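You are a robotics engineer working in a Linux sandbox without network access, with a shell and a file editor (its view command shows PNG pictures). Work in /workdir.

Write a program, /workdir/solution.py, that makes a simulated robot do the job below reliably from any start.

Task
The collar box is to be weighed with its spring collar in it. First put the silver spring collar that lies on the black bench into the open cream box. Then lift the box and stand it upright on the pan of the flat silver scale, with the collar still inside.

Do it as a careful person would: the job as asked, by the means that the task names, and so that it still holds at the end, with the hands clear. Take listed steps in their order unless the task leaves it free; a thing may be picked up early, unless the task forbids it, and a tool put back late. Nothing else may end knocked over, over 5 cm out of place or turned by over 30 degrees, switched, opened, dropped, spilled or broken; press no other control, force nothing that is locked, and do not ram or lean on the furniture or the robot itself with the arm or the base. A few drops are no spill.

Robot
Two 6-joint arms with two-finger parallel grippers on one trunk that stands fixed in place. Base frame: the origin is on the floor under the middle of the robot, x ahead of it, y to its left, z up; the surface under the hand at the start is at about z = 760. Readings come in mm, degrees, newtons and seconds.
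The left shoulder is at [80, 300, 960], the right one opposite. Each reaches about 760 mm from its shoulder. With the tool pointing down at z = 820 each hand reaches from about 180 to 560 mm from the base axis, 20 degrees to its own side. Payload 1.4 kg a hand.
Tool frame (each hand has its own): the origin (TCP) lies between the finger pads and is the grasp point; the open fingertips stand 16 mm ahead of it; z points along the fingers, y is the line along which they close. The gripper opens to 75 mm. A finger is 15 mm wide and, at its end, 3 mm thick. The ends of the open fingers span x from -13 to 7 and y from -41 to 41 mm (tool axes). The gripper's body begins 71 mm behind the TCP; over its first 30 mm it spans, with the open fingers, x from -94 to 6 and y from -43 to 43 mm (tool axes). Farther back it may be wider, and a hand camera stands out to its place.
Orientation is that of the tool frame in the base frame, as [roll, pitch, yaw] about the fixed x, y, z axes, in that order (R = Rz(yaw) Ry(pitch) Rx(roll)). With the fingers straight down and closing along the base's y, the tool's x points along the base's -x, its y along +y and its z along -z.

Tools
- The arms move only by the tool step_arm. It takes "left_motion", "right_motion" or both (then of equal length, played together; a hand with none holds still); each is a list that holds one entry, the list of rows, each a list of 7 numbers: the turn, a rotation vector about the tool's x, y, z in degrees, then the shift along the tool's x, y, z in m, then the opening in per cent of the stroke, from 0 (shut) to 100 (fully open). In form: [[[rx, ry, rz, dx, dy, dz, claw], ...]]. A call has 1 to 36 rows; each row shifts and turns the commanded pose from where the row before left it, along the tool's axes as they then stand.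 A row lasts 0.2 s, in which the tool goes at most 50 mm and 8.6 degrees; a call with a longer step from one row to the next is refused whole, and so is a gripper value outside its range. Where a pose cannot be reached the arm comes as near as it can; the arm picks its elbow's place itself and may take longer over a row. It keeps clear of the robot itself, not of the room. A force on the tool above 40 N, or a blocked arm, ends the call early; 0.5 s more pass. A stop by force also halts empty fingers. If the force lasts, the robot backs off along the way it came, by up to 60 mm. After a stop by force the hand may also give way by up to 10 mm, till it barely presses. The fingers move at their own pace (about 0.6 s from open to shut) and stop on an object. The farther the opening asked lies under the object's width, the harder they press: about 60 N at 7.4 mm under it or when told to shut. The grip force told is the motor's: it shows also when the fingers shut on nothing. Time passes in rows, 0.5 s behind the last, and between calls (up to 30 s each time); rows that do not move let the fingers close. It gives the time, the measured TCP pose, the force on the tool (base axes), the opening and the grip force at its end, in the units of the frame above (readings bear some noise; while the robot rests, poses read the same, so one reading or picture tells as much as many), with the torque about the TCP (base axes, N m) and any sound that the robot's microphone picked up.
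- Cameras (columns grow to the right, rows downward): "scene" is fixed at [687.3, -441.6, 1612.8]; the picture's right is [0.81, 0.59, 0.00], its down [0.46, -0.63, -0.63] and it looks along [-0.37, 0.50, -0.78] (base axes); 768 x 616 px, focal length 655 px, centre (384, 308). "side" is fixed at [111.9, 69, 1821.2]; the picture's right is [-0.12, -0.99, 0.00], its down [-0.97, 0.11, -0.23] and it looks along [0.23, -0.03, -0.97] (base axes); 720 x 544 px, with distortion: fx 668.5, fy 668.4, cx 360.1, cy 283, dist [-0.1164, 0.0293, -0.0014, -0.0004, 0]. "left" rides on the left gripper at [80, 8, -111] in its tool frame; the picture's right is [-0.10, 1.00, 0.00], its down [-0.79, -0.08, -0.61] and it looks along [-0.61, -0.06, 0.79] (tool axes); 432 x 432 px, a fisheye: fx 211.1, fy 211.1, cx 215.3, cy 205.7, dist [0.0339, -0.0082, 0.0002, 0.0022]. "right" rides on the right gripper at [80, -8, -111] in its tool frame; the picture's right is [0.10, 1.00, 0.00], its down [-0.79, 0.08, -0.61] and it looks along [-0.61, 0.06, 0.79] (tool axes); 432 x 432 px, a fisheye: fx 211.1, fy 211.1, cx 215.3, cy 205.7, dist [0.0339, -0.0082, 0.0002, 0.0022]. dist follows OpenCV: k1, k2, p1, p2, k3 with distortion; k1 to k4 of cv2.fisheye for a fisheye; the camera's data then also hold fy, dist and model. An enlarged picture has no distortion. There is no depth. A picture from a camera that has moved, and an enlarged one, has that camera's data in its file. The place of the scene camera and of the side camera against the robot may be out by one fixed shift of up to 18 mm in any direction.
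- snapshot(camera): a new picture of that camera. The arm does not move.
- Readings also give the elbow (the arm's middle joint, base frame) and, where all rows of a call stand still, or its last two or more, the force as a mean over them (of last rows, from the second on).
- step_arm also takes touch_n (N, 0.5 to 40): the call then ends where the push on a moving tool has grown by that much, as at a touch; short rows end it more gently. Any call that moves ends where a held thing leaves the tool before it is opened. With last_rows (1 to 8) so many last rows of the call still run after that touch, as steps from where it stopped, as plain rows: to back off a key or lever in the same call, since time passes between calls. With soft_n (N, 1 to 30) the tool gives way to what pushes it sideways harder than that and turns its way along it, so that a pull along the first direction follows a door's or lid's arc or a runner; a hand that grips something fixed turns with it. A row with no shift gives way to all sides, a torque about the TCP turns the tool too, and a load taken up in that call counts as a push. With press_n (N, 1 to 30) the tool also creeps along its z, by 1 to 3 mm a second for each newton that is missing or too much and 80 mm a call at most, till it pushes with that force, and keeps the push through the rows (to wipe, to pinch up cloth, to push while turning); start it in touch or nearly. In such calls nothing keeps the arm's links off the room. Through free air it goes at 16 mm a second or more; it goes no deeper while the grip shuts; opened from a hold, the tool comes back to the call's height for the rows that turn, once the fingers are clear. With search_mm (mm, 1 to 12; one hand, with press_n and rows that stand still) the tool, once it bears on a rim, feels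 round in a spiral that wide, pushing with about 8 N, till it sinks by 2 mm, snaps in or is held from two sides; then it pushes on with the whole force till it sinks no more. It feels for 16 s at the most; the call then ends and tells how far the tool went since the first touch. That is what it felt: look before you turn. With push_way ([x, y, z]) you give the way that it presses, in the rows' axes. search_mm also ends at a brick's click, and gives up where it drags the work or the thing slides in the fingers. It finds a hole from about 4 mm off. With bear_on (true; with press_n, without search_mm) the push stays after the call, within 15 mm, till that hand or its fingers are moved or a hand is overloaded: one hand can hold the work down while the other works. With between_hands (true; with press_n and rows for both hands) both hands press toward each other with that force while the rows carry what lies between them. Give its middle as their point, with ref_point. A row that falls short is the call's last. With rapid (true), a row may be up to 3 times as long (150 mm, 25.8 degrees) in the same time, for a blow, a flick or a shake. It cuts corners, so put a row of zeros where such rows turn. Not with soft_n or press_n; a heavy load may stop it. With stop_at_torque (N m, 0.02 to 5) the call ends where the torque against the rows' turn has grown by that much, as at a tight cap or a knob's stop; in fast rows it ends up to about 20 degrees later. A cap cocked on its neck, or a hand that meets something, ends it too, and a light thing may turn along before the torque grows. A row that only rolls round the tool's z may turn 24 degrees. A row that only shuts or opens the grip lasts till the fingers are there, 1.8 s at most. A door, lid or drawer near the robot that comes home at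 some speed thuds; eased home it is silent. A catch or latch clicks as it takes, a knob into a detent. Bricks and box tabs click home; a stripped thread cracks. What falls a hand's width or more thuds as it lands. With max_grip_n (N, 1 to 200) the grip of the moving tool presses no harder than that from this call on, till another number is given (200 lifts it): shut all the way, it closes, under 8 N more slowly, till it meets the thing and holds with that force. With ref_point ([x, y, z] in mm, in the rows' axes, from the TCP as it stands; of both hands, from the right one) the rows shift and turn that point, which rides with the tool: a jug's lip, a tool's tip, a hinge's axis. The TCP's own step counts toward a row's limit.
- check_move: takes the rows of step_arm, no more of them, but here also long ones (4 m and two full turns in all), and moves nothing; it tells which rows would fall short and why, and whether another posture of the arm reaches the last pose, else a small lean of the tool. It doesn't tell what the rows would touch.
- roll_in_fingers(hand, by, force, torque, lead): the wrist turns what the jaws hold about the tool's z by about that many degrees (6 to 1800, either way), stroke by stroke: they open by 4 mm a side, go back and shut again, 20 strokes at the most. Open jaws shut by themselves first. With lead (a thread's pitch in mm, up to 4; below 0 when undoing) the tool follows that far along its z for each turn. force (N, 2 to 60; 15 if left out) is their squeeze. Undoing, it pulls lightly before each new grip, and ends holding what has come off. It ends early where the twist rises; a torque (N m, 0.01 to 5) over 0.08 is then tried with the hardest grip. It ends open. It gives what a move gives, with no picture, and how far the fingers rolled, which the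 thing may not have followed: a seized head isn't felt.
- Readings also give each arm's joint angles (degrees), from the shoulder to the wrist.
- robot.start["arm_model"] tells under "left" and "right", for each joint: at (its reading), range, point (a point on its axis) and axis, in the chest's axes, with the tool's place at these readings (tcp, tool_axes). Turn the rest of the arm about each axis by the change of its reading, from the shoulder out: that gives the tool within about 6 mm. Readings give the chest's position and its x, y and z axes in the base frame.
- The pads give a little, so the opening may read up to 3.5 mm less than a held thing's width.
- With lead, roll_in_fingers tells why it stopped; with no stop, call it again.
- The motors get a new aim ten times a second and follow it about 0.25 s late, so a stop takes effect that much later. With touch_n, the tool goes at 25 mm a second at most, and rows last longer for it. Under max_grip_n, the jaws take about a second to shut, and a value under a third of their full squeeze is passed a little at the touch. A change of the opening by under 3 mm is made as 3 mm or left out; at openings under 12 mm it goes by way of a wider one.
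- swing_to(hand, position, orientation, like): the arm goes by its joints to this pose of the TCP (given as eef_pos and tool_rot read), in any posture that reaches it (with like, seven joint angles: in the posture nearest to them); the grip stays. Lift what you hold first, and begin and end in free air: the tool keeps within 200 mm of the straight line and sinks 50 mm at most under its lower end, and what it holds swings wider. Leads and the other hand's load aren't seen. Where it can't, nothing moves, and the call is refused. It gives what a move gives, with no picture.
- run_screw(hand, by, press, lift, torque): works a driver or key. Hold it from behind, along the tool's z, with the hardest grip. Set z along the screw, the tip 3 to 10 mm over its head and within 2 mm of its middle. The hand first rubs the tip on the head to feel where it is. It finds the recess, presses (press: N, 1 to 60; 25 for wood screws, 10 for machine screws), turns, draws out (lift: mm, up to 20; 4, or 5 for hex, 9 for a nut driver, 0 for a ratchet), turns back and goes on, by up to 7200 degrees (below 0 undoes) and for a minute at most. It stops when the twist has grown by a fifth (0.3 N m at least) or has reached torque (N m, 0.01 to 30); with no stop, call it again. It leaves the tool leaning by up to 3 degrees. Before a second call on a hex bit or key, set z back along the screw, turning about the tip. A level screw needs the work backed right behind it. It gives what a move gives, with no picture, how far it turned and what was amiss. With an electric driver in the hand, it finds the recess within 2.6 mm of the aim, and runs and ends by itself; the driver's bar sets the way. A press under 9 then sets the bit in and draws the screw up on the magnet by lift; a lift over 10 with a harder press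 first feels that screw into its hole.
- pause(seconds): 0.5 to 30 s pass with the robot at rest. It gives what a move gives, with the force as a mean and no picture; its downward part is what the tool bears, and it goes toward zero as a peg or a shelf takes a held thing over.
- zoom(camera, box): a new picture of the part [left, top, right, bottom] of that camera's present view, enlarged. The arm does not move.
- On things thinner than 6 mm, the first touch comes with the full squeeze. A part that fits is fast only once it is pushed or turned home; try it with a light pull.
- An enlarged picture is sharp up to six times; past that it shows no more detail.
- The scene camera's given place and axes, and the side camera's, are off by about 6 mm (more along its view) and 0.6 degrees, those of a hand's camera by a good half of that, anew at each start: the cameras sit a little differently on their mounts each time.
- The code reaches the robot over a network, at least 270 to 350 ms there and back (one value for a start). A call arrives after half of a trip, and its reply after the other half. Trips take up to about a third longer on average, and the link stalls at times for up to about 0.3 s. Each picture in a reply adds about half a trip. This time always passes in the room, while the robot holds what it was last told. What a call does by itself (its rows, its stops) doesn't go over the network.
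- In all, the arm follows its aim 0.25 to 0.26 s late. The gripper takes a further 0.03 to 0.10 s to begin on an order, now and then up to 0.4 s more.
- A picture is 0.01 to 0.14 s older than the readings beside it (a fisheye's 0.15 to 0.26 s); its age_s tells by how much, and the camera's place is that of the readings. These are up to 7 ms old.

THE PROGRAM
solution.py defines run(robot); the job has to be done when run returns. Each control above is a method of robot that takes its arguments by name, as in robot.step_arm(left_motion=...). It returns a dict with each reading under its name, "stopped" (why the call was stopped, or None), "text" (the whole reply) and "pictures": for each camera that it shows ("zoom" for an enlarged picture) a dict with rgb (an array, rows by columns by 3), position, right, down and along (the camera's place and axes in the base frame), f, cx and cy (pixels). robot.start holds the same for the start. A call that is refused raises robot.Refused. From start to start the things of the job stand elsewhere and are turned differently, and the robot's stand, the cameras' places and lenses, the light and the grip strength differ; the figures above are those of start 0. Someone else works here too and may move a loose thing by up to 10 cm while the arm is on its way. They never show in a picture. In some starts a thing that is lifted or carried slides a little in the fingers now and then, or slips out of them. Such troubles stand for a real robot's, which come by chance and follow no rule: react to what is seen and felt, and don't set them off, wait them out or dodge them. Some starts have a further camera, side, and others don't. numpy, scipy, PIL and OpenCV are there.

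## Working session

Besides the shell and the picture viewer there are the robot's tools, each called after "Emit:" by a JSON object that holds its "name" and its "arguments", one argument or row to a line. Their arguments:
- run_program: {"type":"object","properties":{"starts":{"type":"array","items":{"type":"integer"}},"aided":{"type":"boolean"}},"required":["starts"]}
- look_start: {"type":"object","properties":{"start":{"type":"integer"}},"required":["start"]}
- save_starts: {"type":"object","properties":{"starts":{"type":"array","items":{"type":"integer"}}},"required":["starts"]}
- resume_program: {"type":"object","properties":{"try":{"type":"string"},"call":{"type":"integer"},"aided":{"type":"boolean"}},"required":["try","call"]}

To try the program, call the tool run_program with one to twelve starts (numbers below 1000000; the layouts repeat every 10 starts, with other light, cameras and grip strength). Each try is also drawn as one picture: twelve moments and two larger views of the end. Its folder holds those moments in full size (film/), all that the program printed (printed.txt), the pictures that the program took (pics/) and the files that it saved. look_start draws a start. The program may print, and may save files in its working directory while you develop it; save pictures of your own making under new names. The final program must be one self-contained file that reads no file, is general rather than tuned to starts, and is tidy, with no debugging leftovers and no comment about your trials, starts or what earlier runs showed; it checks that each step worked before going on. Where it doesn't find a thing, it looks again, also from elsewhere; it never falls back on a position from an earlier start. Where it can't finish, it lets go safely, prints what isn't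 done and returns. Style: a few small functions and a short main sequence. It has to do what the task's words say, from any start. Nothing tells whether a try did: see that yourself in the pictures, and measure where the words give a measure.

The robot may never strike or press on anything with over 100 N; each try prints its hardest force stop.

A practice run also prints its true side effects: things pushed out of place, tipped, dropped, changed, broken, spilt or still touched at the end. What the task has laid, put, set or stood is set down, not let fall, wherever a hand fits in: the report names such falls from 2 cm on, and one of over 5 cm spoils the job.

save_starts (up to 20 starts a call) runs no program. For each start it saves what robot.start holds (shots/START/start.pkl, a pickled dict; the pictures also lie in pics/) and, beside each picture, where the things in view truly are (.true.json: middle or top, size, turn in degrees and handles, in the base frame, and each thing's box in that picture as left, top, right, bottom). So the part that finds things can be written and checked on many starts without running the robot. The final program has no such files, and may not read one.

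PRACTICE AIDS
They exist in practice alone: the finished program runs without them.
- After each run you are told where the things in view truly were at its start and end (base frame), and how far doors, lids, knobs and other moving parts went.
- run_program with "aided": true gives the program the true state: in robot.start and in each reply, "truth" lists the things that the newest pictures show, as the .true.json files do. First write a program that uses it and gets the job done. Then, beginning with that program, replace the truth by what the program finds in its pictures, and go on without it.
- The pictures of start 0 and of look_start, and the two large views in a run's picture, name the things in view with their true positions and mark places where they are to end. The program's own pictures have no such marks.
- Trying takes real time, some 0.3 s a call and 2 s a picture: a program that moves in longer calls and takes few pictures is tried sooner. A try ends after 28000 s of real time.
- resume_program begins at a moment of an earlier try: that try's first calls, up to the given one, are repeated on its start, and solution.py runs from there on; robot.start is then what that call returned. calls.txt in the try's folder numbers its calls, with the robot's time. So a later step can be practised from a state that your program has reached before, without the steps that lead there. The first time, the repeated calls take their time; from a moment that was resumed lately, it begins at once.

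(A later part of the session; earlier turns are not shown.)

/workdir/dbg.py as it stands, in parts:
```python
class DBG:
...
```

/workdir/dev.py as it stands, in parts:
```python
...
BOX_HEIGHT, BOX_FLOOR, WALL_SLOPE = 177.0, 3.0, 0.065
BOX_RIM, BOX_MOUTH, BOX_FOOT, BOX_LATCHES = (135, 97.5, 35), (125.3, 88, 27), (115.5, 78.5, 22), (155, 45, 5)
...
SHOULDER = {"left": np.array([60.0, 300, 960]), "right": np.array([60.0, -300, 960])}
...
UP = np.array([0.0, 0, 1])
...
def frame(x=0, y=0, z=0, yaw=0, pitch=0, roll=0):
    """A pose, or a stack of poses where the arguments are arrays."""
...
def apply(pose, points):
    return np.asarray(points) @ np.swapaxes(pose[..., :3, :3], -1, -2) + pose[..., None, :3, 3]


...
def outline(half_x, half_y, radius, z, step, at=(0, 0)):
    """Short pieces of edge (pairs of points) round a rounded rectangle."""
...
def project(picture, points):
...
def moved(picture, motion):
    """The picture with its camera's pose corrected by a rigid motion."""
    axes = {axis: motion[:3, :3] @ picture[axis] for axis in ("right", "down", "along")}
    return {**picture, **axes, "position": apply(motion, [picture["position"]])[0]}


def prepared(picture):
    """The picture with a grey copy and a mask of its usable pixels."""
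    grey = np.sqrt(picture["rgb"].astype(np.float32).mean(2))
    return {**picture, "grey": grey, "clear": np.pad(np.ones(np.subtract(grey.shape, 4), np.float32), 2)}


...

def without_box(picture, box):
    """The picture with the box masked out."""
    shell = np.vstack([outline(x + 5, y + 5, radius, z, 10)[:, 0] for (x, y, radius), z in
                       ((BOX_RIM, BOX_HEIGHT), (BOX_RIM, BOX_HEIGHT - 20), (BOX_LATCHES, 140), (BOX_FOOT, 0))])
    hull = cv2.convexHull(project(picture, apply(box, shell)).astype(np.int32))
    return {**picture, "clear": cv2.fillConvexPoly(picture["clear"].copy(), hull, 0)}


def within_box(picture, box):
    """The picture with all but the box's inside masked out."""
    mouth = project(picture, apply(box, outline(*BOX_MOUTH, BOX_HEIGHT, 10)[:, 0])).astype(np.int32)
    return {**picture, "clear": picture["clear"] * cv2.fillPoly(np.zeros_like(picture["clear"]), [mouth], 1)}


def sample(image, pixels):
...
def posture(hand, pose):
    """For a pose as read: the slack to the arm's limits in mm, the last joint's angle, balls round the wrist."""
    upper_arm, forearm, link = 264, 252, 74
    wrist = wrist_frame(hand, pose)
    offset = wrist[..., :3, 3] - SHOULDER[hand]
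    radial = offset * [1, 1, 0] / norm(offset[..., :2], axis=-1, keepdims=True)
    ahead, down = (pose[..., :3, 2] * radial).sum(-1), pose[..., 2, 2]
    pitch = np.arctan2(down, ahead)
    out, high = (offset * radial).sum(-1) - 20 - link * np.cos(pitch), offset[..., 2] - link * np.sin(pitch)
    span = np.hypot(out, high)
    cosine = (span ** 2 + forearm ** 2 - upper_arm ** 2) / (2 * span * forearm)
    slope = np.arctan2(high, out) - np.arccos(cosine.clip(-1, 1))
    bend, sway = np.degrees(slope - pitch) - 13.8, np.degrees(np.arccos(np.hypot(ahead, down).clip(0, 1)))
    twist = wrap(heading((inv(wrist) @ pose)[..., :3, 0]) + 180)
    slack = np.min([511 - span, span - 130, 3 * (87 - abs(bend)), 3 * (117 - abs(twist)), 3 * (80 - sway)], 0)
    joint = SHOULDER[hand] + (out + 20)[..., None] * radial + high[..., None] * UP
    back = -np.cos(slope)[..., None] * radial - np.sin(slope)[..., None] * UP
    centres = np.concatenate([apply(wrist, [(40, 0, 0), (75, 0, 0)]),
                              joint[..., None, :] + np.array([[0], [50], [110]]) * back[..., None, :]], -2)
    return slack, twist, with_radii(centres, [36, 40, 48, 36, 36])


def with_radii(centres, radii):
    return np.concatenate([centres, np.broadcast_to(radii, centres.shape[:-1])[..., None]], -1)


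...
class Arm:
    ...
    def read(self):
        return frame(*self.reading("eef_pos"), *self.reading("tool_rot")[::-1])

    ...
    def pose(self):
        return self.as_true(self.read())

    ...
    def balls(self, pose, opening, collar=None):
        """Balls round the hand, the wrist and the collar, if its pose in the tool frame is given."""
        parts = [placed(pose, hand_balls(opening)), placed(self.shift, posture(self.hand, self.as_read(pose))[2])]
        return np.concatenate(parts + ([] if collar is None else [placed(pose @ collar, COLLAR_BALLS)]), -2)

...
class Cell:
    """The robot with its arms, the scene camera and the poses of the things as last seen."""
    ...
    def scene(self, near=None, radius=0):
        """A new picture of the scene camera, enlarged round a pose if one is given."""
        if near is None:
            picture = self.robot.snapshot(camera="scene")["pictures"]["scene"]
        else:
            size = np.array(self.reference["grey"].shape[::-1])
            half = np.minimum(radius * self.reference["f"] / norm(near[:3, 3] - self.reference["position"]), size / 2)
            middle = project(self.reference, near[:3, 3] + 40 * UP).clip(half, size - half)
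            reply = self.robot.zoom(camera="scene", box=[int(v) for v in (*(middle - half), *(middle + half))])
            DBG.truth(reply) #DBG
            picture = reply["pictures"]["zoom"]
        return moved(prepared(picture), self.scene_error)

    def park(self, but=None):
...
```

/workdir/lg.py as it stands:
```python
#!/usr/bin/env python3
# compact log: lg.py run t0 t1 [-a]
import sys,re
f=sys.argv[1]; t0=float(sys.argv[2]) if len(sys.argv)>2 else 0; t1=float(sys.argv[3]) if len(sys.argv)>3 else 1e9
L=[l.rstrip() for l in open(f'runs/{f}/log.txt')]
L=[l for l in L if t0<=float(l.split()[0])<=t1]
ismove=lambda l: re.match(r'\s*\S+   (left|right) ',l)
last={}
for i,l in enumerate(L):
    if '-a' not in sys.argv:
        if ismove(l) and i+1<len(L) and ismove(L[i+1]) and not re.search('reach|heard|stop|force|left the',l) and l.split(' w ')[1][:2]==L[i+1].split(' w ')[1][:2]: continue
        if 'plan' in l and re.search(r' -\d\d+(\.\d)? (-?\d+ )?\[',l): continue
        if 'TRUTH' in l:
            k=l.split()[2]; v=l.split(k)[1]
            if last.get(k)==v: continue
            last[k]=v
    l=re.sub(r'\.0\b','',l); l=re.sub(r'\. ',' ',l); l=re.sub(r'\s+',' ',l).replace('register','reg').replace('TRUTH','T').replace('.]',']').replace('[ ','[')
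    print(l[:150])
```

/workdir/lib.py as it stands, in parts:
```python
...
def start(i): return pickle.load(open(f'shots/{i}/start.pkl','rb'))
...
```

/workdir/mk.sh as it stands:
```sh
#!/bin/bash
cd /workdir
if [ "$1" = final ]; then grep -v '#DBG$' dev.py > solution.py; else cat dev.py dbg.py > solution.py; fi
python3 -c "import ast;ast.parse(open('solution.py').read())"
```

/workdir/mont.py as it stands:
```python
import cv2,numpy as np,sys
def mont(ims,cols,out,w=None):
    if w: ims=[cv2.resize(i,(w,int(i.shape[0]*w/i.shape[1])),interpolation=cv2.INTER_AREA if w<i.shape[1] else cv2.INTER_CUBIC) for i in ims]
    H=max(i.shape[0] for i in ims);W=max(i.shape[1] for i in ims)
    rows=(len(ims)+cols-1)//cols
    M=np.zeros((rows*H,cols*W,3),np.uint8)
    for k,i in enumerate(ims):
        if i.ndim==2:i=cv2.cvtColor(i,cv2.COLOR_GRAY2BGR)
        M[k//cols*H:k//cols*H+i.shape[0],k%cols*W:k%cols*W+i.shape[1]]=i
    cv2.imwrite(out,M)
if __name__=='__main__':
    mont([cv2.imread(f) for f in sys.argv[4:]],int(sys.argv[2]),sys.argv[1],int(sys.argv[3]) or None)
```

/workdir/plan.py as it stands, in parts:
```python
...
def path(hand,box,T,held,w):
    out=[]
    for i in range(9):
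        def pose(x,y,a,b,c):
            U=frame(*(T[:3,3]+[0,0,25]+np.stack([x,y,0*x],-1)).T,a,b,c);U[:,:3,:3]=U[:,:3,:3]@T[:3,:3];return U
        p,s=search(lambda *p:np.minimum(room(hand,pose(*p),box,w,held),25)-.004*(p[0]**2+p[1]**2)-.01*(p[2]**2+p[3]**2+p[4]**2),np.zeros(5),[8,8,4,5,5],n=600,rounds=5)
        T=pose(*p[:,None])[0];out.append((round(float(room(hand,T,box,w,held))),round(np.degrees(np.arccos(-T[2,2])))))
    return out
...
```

```bash
cd /workdir && ./lg.py 008_start10 5 80 | grep -v ' to \[\|right [0-9]\|left [0-9]'
```

```text
 6.1 T collar [459, -160, 771] 142 0 759
 6.1 T box [412, 56, 848] -176 0 760
 6.1 T scale [346, 290, 769] -90 0 760
 6.1 fit 1 box [424 56 760 | 9 0 0] -> [407 43 774 | 4 0 0] 0.46 zoom vis 1.00
 6.1 fit 2 fingers [397 -303 884 | 180 0.1 -179.6] -> [398 -301 883 | 180 0.1 -179.6] 0.63 hand vis 1.00
 6.1 reg [-7.8 -19.3 -0.8 2.9 -0.3 0.8] 209 195
 6.1 fit 3 fingers [398 303 885 | -180 0.2 179.6] -> [399 301 878 | -180 0.2 179.6] 0.77 hand vis 1.00
 6.1 reg [-3.3 -5.9 1.8 0.9 0.1 -2.8] 178 177
 6.1 fit 4 box [416 44 760 | 9 0 0] -> [407 43 760 | 3.8 -0.1 0.6] 0.45 zoom vis 1.00
 6.1 fit 5 box [764 -4 760 | -33 0 0] -> [768 -11 754 | -33 -2.5 -0.6] 0.28 zoom vis 1.00
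 6.1 fit 6 box [792 -24 760 | -30 0 0] -> [793 -23 752 | -29.5 0.2 -0.5] 0.30 zoom vis 1.00
 6.1 fit 7 collar [725 -135 760 | -171.2 0 0] -> [729 -136 760 | -166.1 0 0] 0.21 zoom vis 1.00
 6.1 fit 8 collar [720 -15 760 | -174.1 0 0] -> [717 -18 759 | -169.8 0 0] 0.27 zoom vis 1.00
 6.1 fit 9 collar [260 225 760 | 77.6 0 0] -> [259 219 759 | 75.1 0 0] 0.24 zoom vis 1.00
 21.9 reg [-0.6 -0.9 0.3 -0 -0 -0 ] 229 226
 21.9 fit 10 collar [485 -185 760 | 144.9 0 0] -> [486 -187 760 | 142.9 0 0] 0.60 hand vis 0.63
 21.9 fit 11 collar [268 -282 760 | 86.3 0 0] -> [268 -281 761 | 86 0 0] 0.18 hand vis 0.98
 21.9 fit 12 collar [802 -600 760 | 24.9 0 0] -> [802 -601 760 | 22.7 0 0] 0.40 hand vis 0.85
 36.7 reg [2.7 1.6 0.6 -0.3 0.5 -0.7] 155 146
 36.7 fit 13 collar [356 -317 760 | -37.1 0 0] -> [356 -317 760 | -37.1 0 0] 0.00 hand vis 0.00
 36.7 fit 14 collar [393 -317 760 | -37.1 0 0] -> [393 -317 760 | -37.1 0 0] 0.00 hand vis 0.00
 36.7 fit 15 collar [431 -317 760 | -37.1 0 0] -> [431 -317 760 | -37.1 0 0] 0.00 hand vis 0.00
 43.3 fit 16 box [412 44 760 | 6.8 0 0] -> [408 43 760 | 3.5 -0.4 -0.1] 0.46 zoom vis 1.00
 43.3 fit 17 box [264 320 760 | 90.8 0 0] -> [274 322 759 | 89.7 -0 -4.8] 0.32 zoom vis 1.00
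 43.3 fit 18 box [760 -8 760 | -26.2 0 0] -> [756 -11 758 | -27.7 1.8 -0.7] 0.29 zoom vis 1.00
 43.3 fit 19 collar [742 -118 760 | -168.8 0 0] -> [739 -123 759 | -168.9 0 0] 0.27 zoom vis 1.00
 43.3 fit 20 collar [818 108 760 | -145.4 0 0] -> [823 104 760 | -145.5 0 0] 0.24 zoom vis 1.00
 43.3 fit 21 collar [560 -200 760 | 39 0 0] -> [556 -195 760 | 35.4 0 0] 0.18 zoom vis 1.00
 55.9 reg [-2.6 -1.5 -1.9 -0.3 -0.6 0.4] 233 228
 55.9 fit 22 collar [485 -182 760 | 141.4 0 0] -> [485 -183 759 | 142.7 0 0] 0.61 hand vis 0.67
 55.9 fit 23 collar [268 -282 760 | 85.8 0 0] -> [268 -284 760 | 85.6 0 0] 0.19 hand vis 0.99
 55.9 fit 24 collar [802 -608 760 | 24.4 0 0] -> [801 -607 760 | 22.8 0 0] 0.40 hand vis 0.85
 71.3 reg [0.6 3 1.7 0.1 0.3 -0.4] 152 121
 71.3 fit 25 collar [487 -190 760 | 138.3 0 0] -> [485 -187 758 | 143 0 0] 0.65 hand vis 1.00
```

View /workdir/runs/008_start10/film.png

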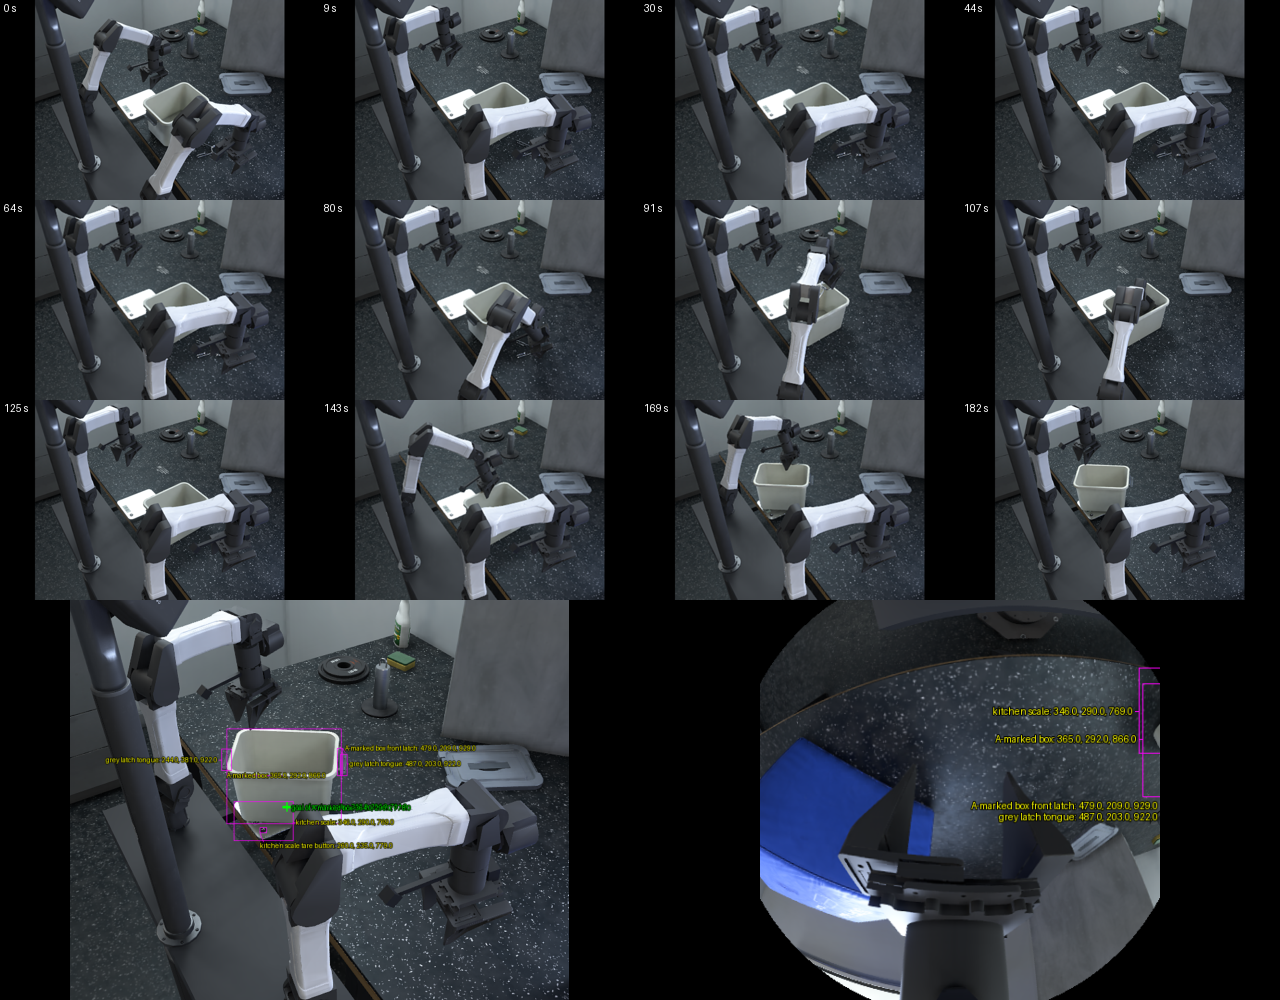

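```bash
cd /workdir && python3 - <<'E'
from lib import *
for i in range(40):
    p=start(i)['pictures']['scene']; print(i,np.round(p['position']).astype(int).tolist(),end='; ')
E
python3 mont.py v/a.png 4 330 runs/008_start10/fit13_collar.jpg runs/008_start10/fit25_collar.jpg runs/008_start10/fit12_collar.jpg runs/008_start10/fit01_box.jpg
```

```text
0 [687, -442, 1613]; 1 [1113, -7, 1622]; 2 [723, 392, 1682]; 3 [900, -222, 1629]; 4 [990, -218, 1549]; 5 [145, -924, 2255]; 6 [1028, -186, 1425]; 7 [948, -384, 1690]; 8 [866, -560, 1706]; 9 [1054, -198, 1621]; 10 [-169, -723, 1782]; 11 [1101, -175, 1608]; 12 [1020, -516, 1876]; 13 [960, -248, 1566]; 14 [990, -180, 1567]; 15 [911, 332, 1682]; 16 [821, 211, 1643]; 17 [987, -345, 1684]; 18 [1203, -671, 1858]; 19 [748, -645, 1554]; 20 [-419, 701, 2239]; 21 [982, -371, 1626]; 22 [922, 158, 1654]; 23 [1049, -530, 1836]; 24 [1081, -279, 1932]; 25 [1026, -121, 1696]; 26 [866, 88, 1638]; 27 [862, -439, 1708]; 28 [673, -688, 1723]; 29 [994, -44, 1692]; 30 [705, -389, 1639]; 31 [1089, -317, 1561]; 32 [957, 118, 1634]; 33 [961, -323, 1525]; 34 [950, 423, 1512]; 35 [40, -528, 1958]; 36 [856, 153, 1631]; 37 [1096, -204, 1652]; 38 [1140, -487, 1454]; 39 [1160, -150, 1517]; 
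```

View /workdir/v/a.png

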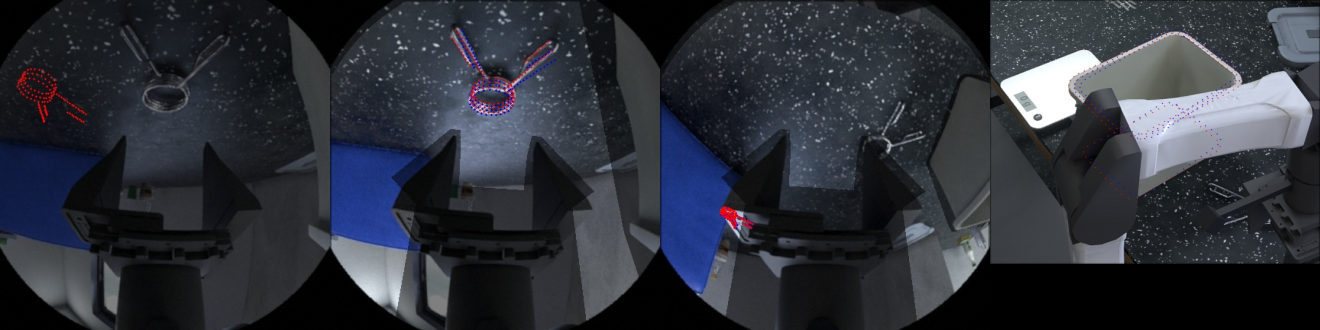

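```bash
cd /workdir && python3 - <<'E'
s=open('dev.py').read()
def rep(a,b):
    global s
    assert s.count(a)==1,(s.count(a),a)
    s=s.replace(a,b)
def repfun(name,new):
    global s
    a=s.index('def %s('%name); b=s.index('\n\n\n',a)
    s=s[:a]+new.strip('\n')+s[b:]
repfun('without_box','''
def without_box(picture, box):
    """The picture with the box masked out, patch by patch of its floor and walls."""
    rim = outline(*np.add(BOX_RIM, 5), 0, 15)[:, 0]
    sizes, heights = np.r_[0, 0.4, np.linspace(0.85, 1.03, 8)], np.r_[0, 0, np.linspace(0, BOX_HEIGHT + 2, 8)]
    rings = apply(box, rim * sizes[:, None, None] + heights[:, None, None] * UP)
    onward = np.roll(rings, 1, 1)
    patches = np.stack([rings[:-1], rings[1:], onward[1:], onward[:-1]], 2).reshape(-1, 4, 3)
    ahead = ((patches - picture["position"]) @ picture["along"]).min(1) > 0
    clear = picture["clear"].copy()
    for patch in project(picture, patches[ahead]):
        cv2.fillConvexPoly(clear, patch.astype(np.int32), 0)
    return {**picture, "clear": clear}
''')
rep('''def without_box(''','''def mask_balls(picture, balls):
    radii = picture["f"] * (balls[:, 3] + 8) / norm(balls[:, :3] - picture["position"], axis=1)
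    for centre, radius in zip(project(picture, balls[:, :3]), radii):
        cv2.circle(picture["clear"], centre.astype(int), int(radius), 0, -1)


def without_box(''')
rep('''    centres = np.concatenate([apply(wrist, [(40, 0, 0), (75, 0, 0)]),
                              joint[..., None, :] + np.array([[0], [50], [110]]) * back[..., None, :]], -2)
    return slack, twist, with_radii(centres, [36, 40, 48, 36, 36])''','''    fore = joint[..., None, :] + np.array([[0], [50], [110], [180], [forearm]]) * back[..., None, :]
    upper = SHOULDER[hand] + np.array([[0], [0.25], [0.5], [0.75]]) * (fore[..., -1:, :] - SHOULDER[hand])
    centres = np.concatenate([apply(wrist, [(40, 0, 0), (75, 0, 0)]), fore, upper], -2)
    return slack, twist, with_radii(centres, [36, 40, 48, 36, 36, 40, 50, 45, 40, 40, 40])''')
rep("the last joint's angle, balls round the wrist.","the last joint's angle, balls round the arm.")
rep("Balls round the hand, the wrist and the collar,","Balls round the hand, the arm and the collar,")
rep('''        return moved(prepared(picture), self.scene_error)
''','''        picture = moved(prepared(picture), self.scene_error)
        for arm in self.arms:
            mask_balls(picture, arm.balls(arm.pose(), arm.opening))
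        return picture
''')
open('dev.py','w').write(s)
E
./mk.sh dev; cat > t/m.py <<'E'
import sys; sys.path.insert(0,'/workdir')
import pickle
from lib import start,mont
exec(''.join(l for l in open('/workdir/dev.py') if not l.rstrip().endswith('#DBG')))
ims=[]
def show(p):
    im=(np.sqrt(p['rgb'][:,:,::-1]/255.)*255).astype(np.uint8); im[p['clear']<.5,:2]//=2; ims.append(cv2.resize(im,(400,360)))
for f,b in (('runs/008_start10/fit13.pkl',frame(407,43,760,3.8)),('runs/007_start1/fit16.pkl',frame(582,-22,792,10,0,3))):
    p=prepared(pickle.load(open(f,'rb'))[1][0]); show(without_box(p,b))
for i in (10,35):
    S=start(i); R=type('R',(),{'start':S,'snapshot':lambda self,camera:S})(); c=Cell(R); show(c.scene())
mont(ims,4,'v/a.png')
E
python3 t/m.py
```

```text
(no output)
```

View /workdir/v/a.png

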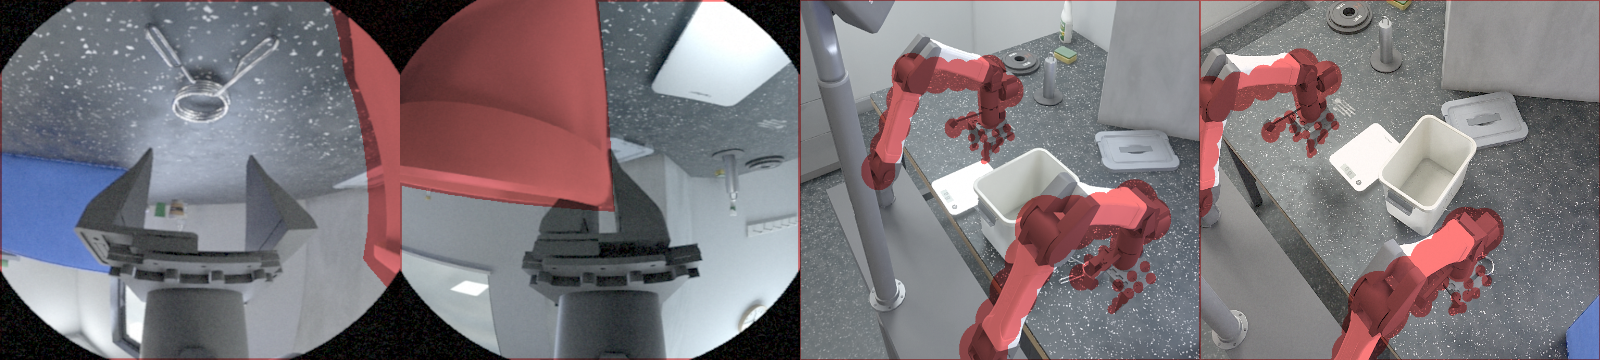

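```bash
cd /workdir && python3 - <<'E'
s=open('dev.py').read()
a=s.index('    back = -np.cos(slope)'); b=s.index('    centres = np.concatenate([apply(wrist')
s=s[:a]+'''    elbow, crook = (joint - length * (np.cos(angle)[..., None] * radial + np.sin(angle)[..., None] * UP)
                    for length, angle in ((forearm, slope), (245, slope - 0.2)))
    fore = joint[..., None, :] + np.array([[0], [0.2], [0.45], [0.7], [0.95]]) * (crook - joint)[..., None, :]
    upper = SHOULDER[hand] + np.linspace([0], [1], 5) * (elbow - SHOULDER[hand])[..., None, :]
'''+s[b:]
s=s.replace("[36, 40, 48, 36, 36, 40, 50, 45, 40, 40, 40]","[36, 40, 48, 40, 40, 40, 45, 45, 40, 40, 40, 48]")
open('dev.py','w').write(s)
E
./mk.sh dev; python3 t/m.py
```

```text
(no output)
```

Emit:
{"name": "run_program", "arguments": {
  "starts": [11,12,16,18,20,24,35,38],
  "aided": true
}}

```text
start 11: the program ran to its end; ended at 190 s after 106 calls; force stops 0; side effects: none; picture: runs/009_start11/film.png
truly, at the start (base frame, mm): spring collar middle [652.0, -229.0, 771.0], turned 157.0 degrees; A-marked box top [568.0, -27.0, 763.0], turned 11.0 degrees; A-marked box middle [568.0, -27.0, 848.0], turned 11.0 degrees; kitchen scale pan top [548.0, 228.0, 778.0], turned -90.0 degrees; kitchen scale tare button middle [444.0, 173.0, 779.0], slid to -0.0 (shut 0.0, open 2.0); kitchen scale middle [530.0, 228.0, 769.0], turned -90.0 degrees; grey latch tongue middle [420.0, -55.0, 904.0], turned to 0.0 degrees (shut 0.0, open 20.0); A-marked box front latch middle [430.0, -53.0, 911.0], turned to 165.0 degrees (shut 0.0, open 165.0); collar grip middle [676.0, -223.0, 775.0], turned to -0.0 degrees (shut 0.0, open 40.0); A-marked box rear latch middle [706.0, -1.0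, 911.0], turned to 165.0 degrees (shut 0.0, open 165.0); grey latch tongue middle [716.0, 1.0, 904.0], turned to 0.0 degrees (shut 0.0, open 20.0)
truly, at the end (base frame, mm): spring collar middle [589.0, 236.0, 792.0], turned -117.0 degrees; A-marked box top [552.0, 226.0, 781.0], turned 91.0 degrees; A-marked box middle [552.0, 226.0, 866.0], turned 91.0 degrees; kitchen scale pan top [548.0, 228.0, 778.0], turned -90.0 degrees; A-marked box rear latch middle [550.0, 366.0, 929.0], turned to 165.0 degrees (shut 0.0, open 165.0); grey latch tongue middle [549.0, 376.0, 922.0], turned to 0.0 degrees (shut 0.0, open 20.0); kitchen scale tare button middle [444.0, 173.0, 779.0], slid to -0.0 (shut 0.0, open 2.0); kitchen scale middle [530.0, 228.0, 769.0], turned -90.0 degrees; A-marked box front latch middle [554.0, 85.0, 929.0], turned to 165.0 degrees (shut 0.0, open 165.0); collar grip middle [586.0, 259.0, 796.0], turned to -0.0 degrees (shut 0.0, open 40.0); grey latch tongue middle [554.0, 75.0, 922.0], turned to 0.0 degrees (shut 0.0, open 20.0)
truly, parts that move: kitchen scale tare button slides from 0 (shut) to 2 (open) mm: -0 at the start, -0 to -0 on the way, -0 at the end; grey latch tongue turns from 0 (shut) to 20 (open) degrees: 0 at the start, 0 to 0 on the way, 0 at the end; A-marked box front latch turns from 0 (shut) to 165 (open) degrees: 165 at the start, 165 to 165 on the way, 165 at the end; collar grip turns from 0 (shut) to 40 (open) degrees: -0 at the start, -0 to 1 on the way, -0 at the end; A-marked box rear latch turns from 0 (shut) to 165 (open) degrees: 165 at the start, 165 to 165 on the way, 165 at the end; grey latch tongue turns from 0 (shut) to 20 (open) degrees: 0 at the start, 0 to 0 on the way, 0 at the end; grey latch tongue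 turns from 0 (shut) to 20 (open) degrees: 0 at the start, 0 to 0 on the way, 0 at the end; grey latch tongue turns from 0 (shut) to 20 (open) degrees: 0 at the start, 0 to 0 on the way, 0 at the end

start 12: the program ran to its end; ended at 433 s after 207 calls; force stops 1, the hardest at 64 N; side effects: none; picture: runs/009_start12/film.png
truly, at the start (base frame, mm): spring collar middle [503.0, -215.0, 771.0], turned 180.0 degrees; A-marked box top [476.0, 19.0, 763.0], turned 180.0 degrees; A-marked box middle [476.0, 19.0, 848.0], turned 180.0 degrees; kitchen scale pan top [548.0, 255.0, 778.0], turned -90.0 degrees; kitchen scale tare button middle [444.0, 200.0, 779.0], slid to -0.0 (shut 0.0, open 2.0); kitchen scale middle [530.0, 255.0, 769.0], turned -90.0 degrees; collar grip middle [523.0, -201.0, 775.0], turned to -0.0 degrees (shut 0.0, open 40.0); A-marked box front latch middle [617.0, 18.0, 911.0], turned to 165.0 degrees (shut 0.0, open 165.0); grey latch tongue middle [626.0, 18.0, 904.0], turned to 0.0 degrees (shut 0.0, open 20.0)
truly, at the end (base frame, mm): spring collar middle [575.0, 231.0, 792.0], turned 149.0 degrees; A-marked box top [541.0, 255.0, 781.0], turned 144.0 degrees; A-marked box middle [541.0, 255.0, 866.0], turned 144.0 degrees; kitchen scale pan top [548.0, 255.0, 778.0], turned -90.0 degrees; kitchen scale tare button middle [444.0, 200.0, 779.0], slid to -0.0 (shut 0.0, open 2.0); kitchen scale middle [530.0, 255.0, 769.0], turned -90.0 degrees; collar grip middle [598.0, 233.0, 796.0], turned to -0.0 degrees (shut 0.0, open 40.0); A-marked box front latch middle [655.0, 171.0, 929.0], turned to 165.0 degrees (shut 0.0, open 165.0); grey latch tongue middle [663.0, 166.0, 922.0], turned to 0.0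 degrees (shut 0.0, open 20.0)
truly, parts that move: kitchen scale tare button slides from 0 (shut) to 2 (open) mm: -0 at the start, -0 to -0 on the way, -0 at the end; collar grip turns from 0 (shut) to 40 (open) degrees: -0 at the start, -0 to 2.6 on the way, -0 at the end; A-marked box front latch turns from 0 (shut) to 165 (open) degrees: 165 at the start, 165 to 165 on the way, 165 at the end; grey latch tongue turns from 0 (shut) to 20 (open) degrees: 0 at the start, 0 to 0 on the way, 0 at the end; A-marked box rear latch turns from 0 (shut) to 165 (open) degrees: 165 at the start, 164.9 to 165 on the way, 165 at the end; grey latch tongue turns from 0 (shut) to 20 (open) degrees: 0 at the start, 0 to 0 on the way, 0 at the end; grey latch tongue turns from 0 (shut) to 20 (open) degrees: 0 at the start, 0 to 0 on the way, 0 at the end; grey latch tongue turns from 0 (shut) to 20 (open) degrees: 0 at the start, 0 to 0 on the way, 0 at the end

start 16: the program ran to its end; ended at 183 s after 99 calls; force stops 0; side effects: none; picture: runs/009_start16/film.png
truly, at the start (base frame, mm): spring collar middle [344.0, -239.0, 771.0], turned 162.0 degrees; A-marked box top [425.0, -21.0, 763.0], turned -173.0 degrees; A-marked box middle [425.0, -21.0, 848.0], turned -173.0 degrees; kitchen scale pan top [498.0, 223.0, 778.0], turned -90.0 degrees; collar grip middle [367.0, -232.0, 775.0], turned to -0.0 degrees (shut 0.0, open 40.0); kitchen scale middle [480.0, 223.0, 769.0], turned -90.0 degrees; kitchen scale tare button middle [394.0, 168.0, 779.0], slid to -0.0 (shut 0.0, open 2.0); A-marked box front latch middle [565.0, -3.0, 911.0], turned to 165.0 degrees (shut 0.0, open 165.0); grey latch tongue middle [574.0, -2.0, 904.0],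 turned to 0.0 degrees (shut 0.0, open 20.0)
truly, at the end (base frame, mm): spring collar middle [504.0, 198.0, 792.0], turned 152.0 degrees; A-marked box top [501.0, 227.0, 781.0], turned 144.0 degrees; A-marked box middle [501.0, 227.0, 866.0], turned 144.0 degrees; kitchen scale pan top [498.0, 223.0, 778.0], turned -90.0 degrees; grey latch tongue middle [379.0, 316.0, 922.0], turned to 0.0 degrees (shut 0.0, open 20.0); kitchen scale tare button middle [394.0, 168.0, 779.0], slid to -0.0 (shut 0.0, open 2.0); kitchen scale middle [480.0, 223.0, 769.0], turned -90.0 degrees; collar grip middle [527.0, 201.0, 796.0], turned to -0.0 degrees (shut 0.0, open 40.0); A-marked box front latch middle [615.0, 144.0, 929.0], turned to 165.0 degrees (shut 0.0, open 165.0); grey latch tongue middle [622.0, 139.0, 922.0], turned to 0.0 degrees (shut 0.0, open 20.0)
truly, parts that move: collar grip turns from 0 (shut) to 40 (open) degrees: -0 at the start, -0 to 3.3 on the way, -0 at the end; kitchen scale tare button slides from 0 (shut) to 2 (open) mm: -0 at the start, -0 to -0 on the way, -0 at the end; A-marked box front latch turns from 0 (shut) to 165 (open) degrees: 165 at the start, 165 to 165 on the way, 165 at the end; grey latch tongue turns from 0 (shut) to 20 (open) degrees: 0 at the start, 0 to 0 on the way, 0 at the end; A-marked box rear latch turns from 0 (shut) to 165 (open) degrees: 165 at the start, 165 to 165 on the way, 165 at the end; grey latch tongue turns from 0 (shut) to 20 (open) degrees: 0 at the start, 0 to 0 on the way, 0 at the end; grey latch tongue turns from 0 (shut) to 20 (open) degrees: 0 at the start, 0 to 0 on the way, 0 at the end; grey latch tongue turns from 0 (shut) to 20 (open) degrees: 0 at the start, 0 to 0 on the way, 0 at the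 end

start 18: the program ran to its end; ended at 247 s after 124 calls; force stops 2, the hardest at 54 N; side effects: none; picture: runs/009_start18/film.png
truly, at the start (base frame, mm): spring collar middle [450.0, -442.0, 771.0], turned -127.0 degrees; A-marked box top [422.0, -238.0, 763.0], turned -173.0 degrees; A-marked box middle [422.0, -238.0, 848.0], turned -173.0 degrees; kitchen scale pan top [448.0, -2.0, 778.0], turned -90.0 degrees; kitchen scale middle [430.0, -2.0, 769.0], turned -90.0 degrees; collar grip middle [451.0, -418.0, 775.0], turned to -0.0 degrees (shut 0.0, open 40.0); grey latch tongue middle [273.0, -256.0, 904.0], turned to 0.0 degrees (shut 0.0, open 20.0); A-marked box rear latch middle [282.0, -254.0, 911.0], turned to 165.0 degrees (shut 0.0, open 165.0); kitchen scale tare button middle [344.0, -57.0, 779.0], slid to -0.0 (shut 0.0, open 2.0)
truly, at the end (base frame, mm): spring collar middle [463.0, -28.0, 792.0], turned -110.0 degrees; A-marked box top [447.0, 3.0, 781.0], turned -87.0 degrees; A-marked box middle [447.0, 3.0, 866.0], turned -87.0 degrees; kitchen scale pan top [448.0, -2.0, 778.0], turned -90.0 degrees; grey latch tongue middle [454.0, -147.0, 922.0], turned to 0.0 degrees (shut 0.0, open 20.0); A-marked box rear latch middle [454.0, -138.0, 929.0], turned to 165.0 degrees (shut 0.0, open 165.0); kitchen scale tare button middle [344.0, -57.0, 779.0], slid to -0.0 (shut 0.0, open 2.0)
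truly, parts that move: collar grip turns from 0 (shut) to 40 (open) degrees: -0 at the start, -0 to 3.3 on the way, -0 at the end; grey latch tongue turns from 0 (shut) to 20 (open) degrees: 0 at the start, 0 to 0 on the way, 0 at the end; A-marked box rear latch turns from 0 (shut) to 165 (open) degrees: 165 at the start, 165 to 165 on the way, 165 at the end; kitchen scale tare button slides from 0 (shut) to 2 (open) mm: -0 at the start, -0 to 2 on the way, -0 at the end; grey latch tongue turns from 0 (shut) to 20 (open) degrees: 0 at the start, 0 to 0 on the way, 0 at the end; A-marked box front latch turns from 0 (shut) to 165 (open) degrees: 165 at the start, 165 to 165 on the way, 165 at the end; grey latch tongue turns from 0 (shut) to 20 (open) degrees: 0 at the start, 0 to 0 on the way, 0 at the end; grey latch tongue turns from 0 (shut) to 20 (open) degrees: 0 at the start, 0 to 0 on the way, 0 at the end

start 20: the program ran to its end; ended at 261 s after 145 calls; force stops 0; side effects: none; picture: runs/009_start20/film.png
truly, at the start (base frame, mm): spring collar middle [459.0, -160.0, 771.0], turned 142.0 degrees; A-marked box top [412.0, 56.0, 763.0], turned -176.0 degrees; A-marked box middle [412.0, 56.0, 848.0], turned -176.0 degrees; kitchen scale pan top [364.0, 290.0, 778.0], turned -90.0 degrees; kitchen scale middle [346.0, 290.0, 769.0], turned -90.0 degrees; kitchen scale tare button middle [260.0, 235.0, 779.0], slid to -0.0 (shut 0.0, open 2.0); collar grip middle [482.0, -161.0, 775.0], turned to -0.0 degrees (shut 0.0, open 40.0); A-marked box front latch middle [552.0, 65.0, 911.0], turned to 165.0 degrees (shut 0.0, open 165.0); A-marked box rear latch middle [272.0, 47.0, 911.0], turned to 165.0 degrees (shut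 0.0, open 165.0); grey latch tongue middle [562.0, 66.0, 904.0], turned to 0.0 degrees (shut 0.0, open 20.0); grey latch tongue middle [262.0, 46.0, 904.0], turned to 0.0 degrees (shut 0.0, open 20.0)
truly, at the end (base frame, mm): spring collar middle [363.0, 293.0, 792.0], turned 151.0 degrees; A-marked box top [366.0, 291.0, 781.0], turned 144.0 degrees; A-marked box middle [366.0, 291.0, 866.0], turned 144.0 degrees; kitchen scale pan top [364.0, 290.0, 778.0], turned -90.0 degrees; A-marked box rear latch middle [252.0, 374.0, 929.0], turned to 165.0 degrees (shut 0.0, open 165.0); grey latch tongue middle [245.0, 380.0, 922.0], turned to 0.0 degrees (shut 0.0, open 20.0); collar grip middle [386.0, 296.0, 796.0], turned to -0.0 degrees (shut 0.0, open 40.0); A-marked box front latch middle [479.0, 208.0, 929.0], turned to 165.0 degrees (shut 0.0, open 165.0); kitchen scale middle [346.0, 290.0, 769.0], turned -90.0 degrees; grey latch tongue middle [487.0, 202.0, 922.0], turned to 0.0 degrees (shut 0.0, open 20.0); kitchen scale tare button middle [260.0, 235.0, 779.0], slid to -0.0 (shut 0.0, open 2.0)
truly, parts that move: kitchen scale tare button slides from 0 (shut) to 2 (open) mm: -0 at the start, -0 to -0 on the way, -0 at the end; collar grip turns from 0 (shut) to 40 (open) degrees: -0 at the start, -0 to 2.8 on the way, -0 at the end; A-marked box front latch turns from 0 (shut) to 165 (open) degrees: 165 at the start, 165 to 165 on the way, 165 at the end; A-marked box rear latch turns from 0 (shut) to 165 (open) degrees: 165 at the start, 165 to 165 on the way, 165 at the end; grey latch tongue turns from 0 (shut) to 20 (open) degrees: 0 at the start, 0 to 0 on the way, 0 at the end; grey latch tongue turns from 0 (shut) to 20 (open) degrees: 0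 at the start, 0 to 0 on the way, 0 at the end; grey latch tongue turns from 0 (shut) to 20 (open) degrees: 0 at the start, 0 to 0 on the way, 0 at the end; grey latch tongue turns from 0 (shut) to 20 (open) degrees: 0 at the start, 0 to 0 on the way, 0 at the end

start 24: the program ran to its end; ended at 189 s after 108 calls; force stops 0; side effects: none; picture: runs/009_start24/film.png
truly, at the start (base frame, mm): spring collar middle [367.0, -209.0, 771.0], turned -94.0 degrees; A-marked box top [520.0, 93.0, 763.0], turned 0.0 degrees; A-marked box middle [520.0, 93.0, 848.0], turned 0.0 degrees; kitchen scale pan top [498.0, 303.0, 778.0], turned -90.0 degrees; kitchen scale tare button middle [394.0, 248.0, 779.0], slid to -0.0 (shut 0.0, open 2.0); kitchen scale middle [480.0, 303.0, 769.0], turned -90.0 degrees; collar grip middle [354.0, -189.0, 775.0], turned to -0.0 degrees (shut 0.0, open 40.0); A-marked box front latch middle [379.0, 93.0, 911.0], turned to 165.0 degrees (shut 0.0, open 165.0); grey latch tongue middle [370.0, 93.0, 904.0], turned to 0.0 degrees (shut 0.0, open 20.0); A-marked box rear latch middle [661.0, 93.0, 911.0], turned to 165.0 degrees (shut 0.0, open 165.0); grey latch tongue middle [670.0, 93.0, 904.0], turned to 0.0 degrees (shut 0.0, open 20.0)
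truly, at the end (base frame, mm): spring collar middle [496.0, 343.0, 792.0], turned 69.0 degrees; A-marked box top [500.0, 302.0, 781.0], turned 93.0 degrees; A-marked box middle [500.0, 302.0, 866.0], turned 93.0 degrees; kitchen scale pan top [498.0, 303.0, 778.0], turned -90.0 degrees; A-marked box rear latch middle [493.0, 443.0, 929.0], turned to 165.0 degrees (shut 0.0, open 165.0); grey latch tongue middle [493.0, 452.0, 922.0], turned to 0.0 degrees (shut 0.0, open 20.0); kitchen scale tare button middle [394.0, 248.0, 779.0], slid to -0.0 (shut 0.0, open 2.0); A-marked box front latch middle [506.0, 162.0, 929.0], turned to 165.0 degrees (shut 0.0, open 165.0); collar grip middle [502.0, 320.0, 796.0], turned to -0.0 degrees (shut 0.0, open 40.0); grey latch tongue middle [507.0, 152.0, 922.0], turned to 0.0 degrees (shut 0.0, open 20.0); kitchen scale middle [480.0, 303.0, 769.0], turned -90.0 degrees
truly, parts that move: kitchen scale tare button slides from 0 (shut) to 2 (open) mm: -0 at the start, -0 to -0 on the way, -0 at the end; collar grip turns from 0 (shut) to 40 (open) degrees: -0 at the start, -0 to 5.2 on the way, -0 at the end; A-marked box front latch turns from 0 (shut) to 165 (open) degrees: 165 at the start, 165 to 165 on the way, 165 at the end; grey latch tongue turns from 0 (shut) to 20 (open) degrees: 0 at the start, 0 to 0 on the way, 0 at the end; A-marked box rear latch turns from 0 (shut) to 165 (open) degrees: 165 at the start, 165 to 165 on the way, 165 at the end; grey latch tongue turns from 0 (shut) to 20 (open) degrees: 0 at the start, 0 to 0 on the way, 0 at the end; grey latch tongue turns from 0 (shut) to 20 (open) degrees: 0 at the start, 0 to 0 on the way, 0 at the end; grey latch tongue turns from 0 (shut) to 20 (open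) degrees: 0 at the start, 0 to 0 on the way, 0 at the end

start 35: the program ran to its end; ended at 229 s after 118 calls; force stops 0; side effects: none; picture: runs/009_start35/film.png
truly, at the start (base frame, mm): spring collar middle [585.0, -275.0, 771.0], turned 73.0 degrees; A-marked box top [612.0, -34.0, 763.0], turned 12.0 degrees; A-marked box middle [612.0, -34.0, 848.0], turned 12.0 degrees; kitchen scale pan top [579.0, 190.0, 778.0], turned -90.0 degrees; kitchen scale tare button middle [475.0, 135.0, 779.0], slid to -0.0 (shut 0.0, open 2.0); collar grip middle [592.0, -298.0, 775.0], turned to -0.0 degrees (shut 0.0, open 40.0); kitchen scale middle [561.0, 190.0, 769.0], turned -90.0 degrees; grey latch tongue middle [465.0, -65.0, 904.0], turned to 0.0 degrees (shut 0.0, open 20.0); A-marked box front latch middle [474.0, -63.0, 911.0], turned to 165.0 degrees (shut 0.0, open 165.0)
truly, at the end (base frame, mm): spring collar middle [580.0, 195.0, 792.0], turned -107.0 degrees; A-marked box top [583.0, 192.0, 781.0], turned 90.0 degrees; A-marked box middle [583.0, 192.0, 866.0], turned 90.0 degrees; kitchen scale pan top [579.0, 190.0, 778.0], turned -90.0 degrees; kitchen scale tare button middle [475.0, 135.0, 779.0], slid to -0.0 (shut 0.0, open 2.0); collar grip middle [573.0, 218.0, 796.0], turned to -0.0 degrees (shut 0.0, open 40.0); kitchen scale middle [561.0, 190.0, 769.0], turned -90.0 degrees; A-marked box front latch middle [582.0, 51.0, 929.0], turned to 165.0 degrees (shut 0.0, open 165.0); grey latch tongue middle [582.0, 42.0, 922.0], turned to 0.0 degrees (shut 0.0, open 20.0)
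truly, parts that move: kitchen scale tare button slides from 0 (shut) to 2 (open) mm: -0 at the start, -0 to -0 on the way, -0 at the end; collar grip turns from 0 (shut) to 40 (open) degrees: -0 at the start, -0 to 2.1 on the way, -0 at the end; grey latch tongue turns from 0 (shut) to 20 (open) degrees: 0 at the start, 0 to 0 on the way, 0 at the end; A-marked box front latch turns from 0 (shut) to 165 (open) degrees: 165 at the start, 165 to 165 on the way, 165 at the end; grey strap end turns from 0 (shut) to 33 (open) degrees: -0 at the start, -0 to -0 on the way, -0 at the end; A-marked box lid handle slides from 0 (shut) to 22 (open) mm: -0 at the start, -0 to -0 on the way, -0 at the end; grey strap end turns from 0 (shut) to 33 (open) degrees: -0 at the start, -0 to -0 on the way, -0 at the end; grey strap end turns from 0 (shut) to 33 (open) degrees: -0 at the start, -0 to -0 on the way, -0 at the end

start 38: the program ran to its end; ended at 214 s after 113 calls; force stops 0; side effects: none; picture: runs/009_start38/film.png
truly, at the start (base frame, mm): spring collar middle [450.0, -442.0, 771.0], turned -127.0 degrees; A-marked box top [422.0, -238.0, 763.0], turned -173.0 degrees; A-marked box middle [422.0, -238.0, 848.0], turned -173.0 degrees; kitchen scale pan top [448.0, -2.0, 778.0], turned -90.0 degrees; kitchen scale middle [430.0, -2.0, 769.0], turned -90.0 degrees; collar grip middle [451.0, -418.0, 775.0], turned to -0.0 degrees (shut 0.0, open 40.0); grey latch tongue middle [273.0, -256.0, 904.0], turned to 0.0 degrees (shut 0.0, open 20.0); A-marked box rear latch middle [282.0, -254.0, 911.0], turned to 165.0 degrees (shut 0.0, open 165.0); kitchen scale tare button middle [344.0, -57.0, 779.0], slid to -0.0 (shut 0.0,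 open 2.0)
truly, at the end (base frame, mm): spring collar middle [438.0, -6.0, 792.0], turned -91.0 degrees; A-marked box top [448.0, -2.0, 781.0], turned -88.0 degrees; A-marked box middle [448.0, -2.0, 866.0], turned -88.0 degrees; kitchen scale pan top [448.0, -2.0, 778.0], turned -90.0 degrees; grey latch tongue middle [453.0, -152.0, 922.0], turned to 0.0 degrees (shut 0.0, open 20.0); A-marked box rear latch middle [453.0, -143.0, 929.0], turned to 165.0 degrees (shut 0.0, open 165.0); grey latch tongue middle [442.0, 148.0, 922.0], turned to 0.0 degrees (shut 0.0, open 20.0); A-marked box front latch middle [443.0, 139.0, 929.0], turned to 165.0 degrees (shut 0.0, open 165.0); kitchen scale tare button middle [344.0, -57.0, 779.0], slid to -0.0 (shut 0.0, open 2.0); collar grip middle [425.0, 13.0, 796.0], turned to -0.0 degrees (shut 0.0, open 40.0); kitchen scale middle [430.0, -2.0, 769.0], turned -90.0 degrees
truly, parts that move: collar grip turns from 0 (shut) to 40 (open) degrees: -0 at the start, -0 to 2.4 on the way, -0 at the end; grey latch tongue turns from 0 (shut) to 20 (open) degrees: 0 at the start, 0 to 0 on the way, 0 at the end; A-marked box rear latch turns from 0 (shut) to 165 (open) degrees: 165 at the start, 165 to 165 on the way, 165 at the end; kitchen scale tare button slides from 0 (shut) to 2 (open) mm: -0 at the start, -0 to -0 on the way, -0 at the end; grey latch tongue turns from 0 (shut) to 20 (open) degrees: 0 at the start, 0 to 0 on the way, 0 at the end; A-marked box front latch turns from 0 (shut) to 165 (open) degrees: 165 at the start, 165 to 165 on the way, 165 at the end; grey latch tongue turns from 0 (shut) to 20 (open) degrees: 0 at the start, 0 to 0 on the way, 0 at the end; grey latch tongue turns from 0 (shut) to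 20 (open) degrees: 0 at the start, 0 to 0 on the way, 0 at the end
```

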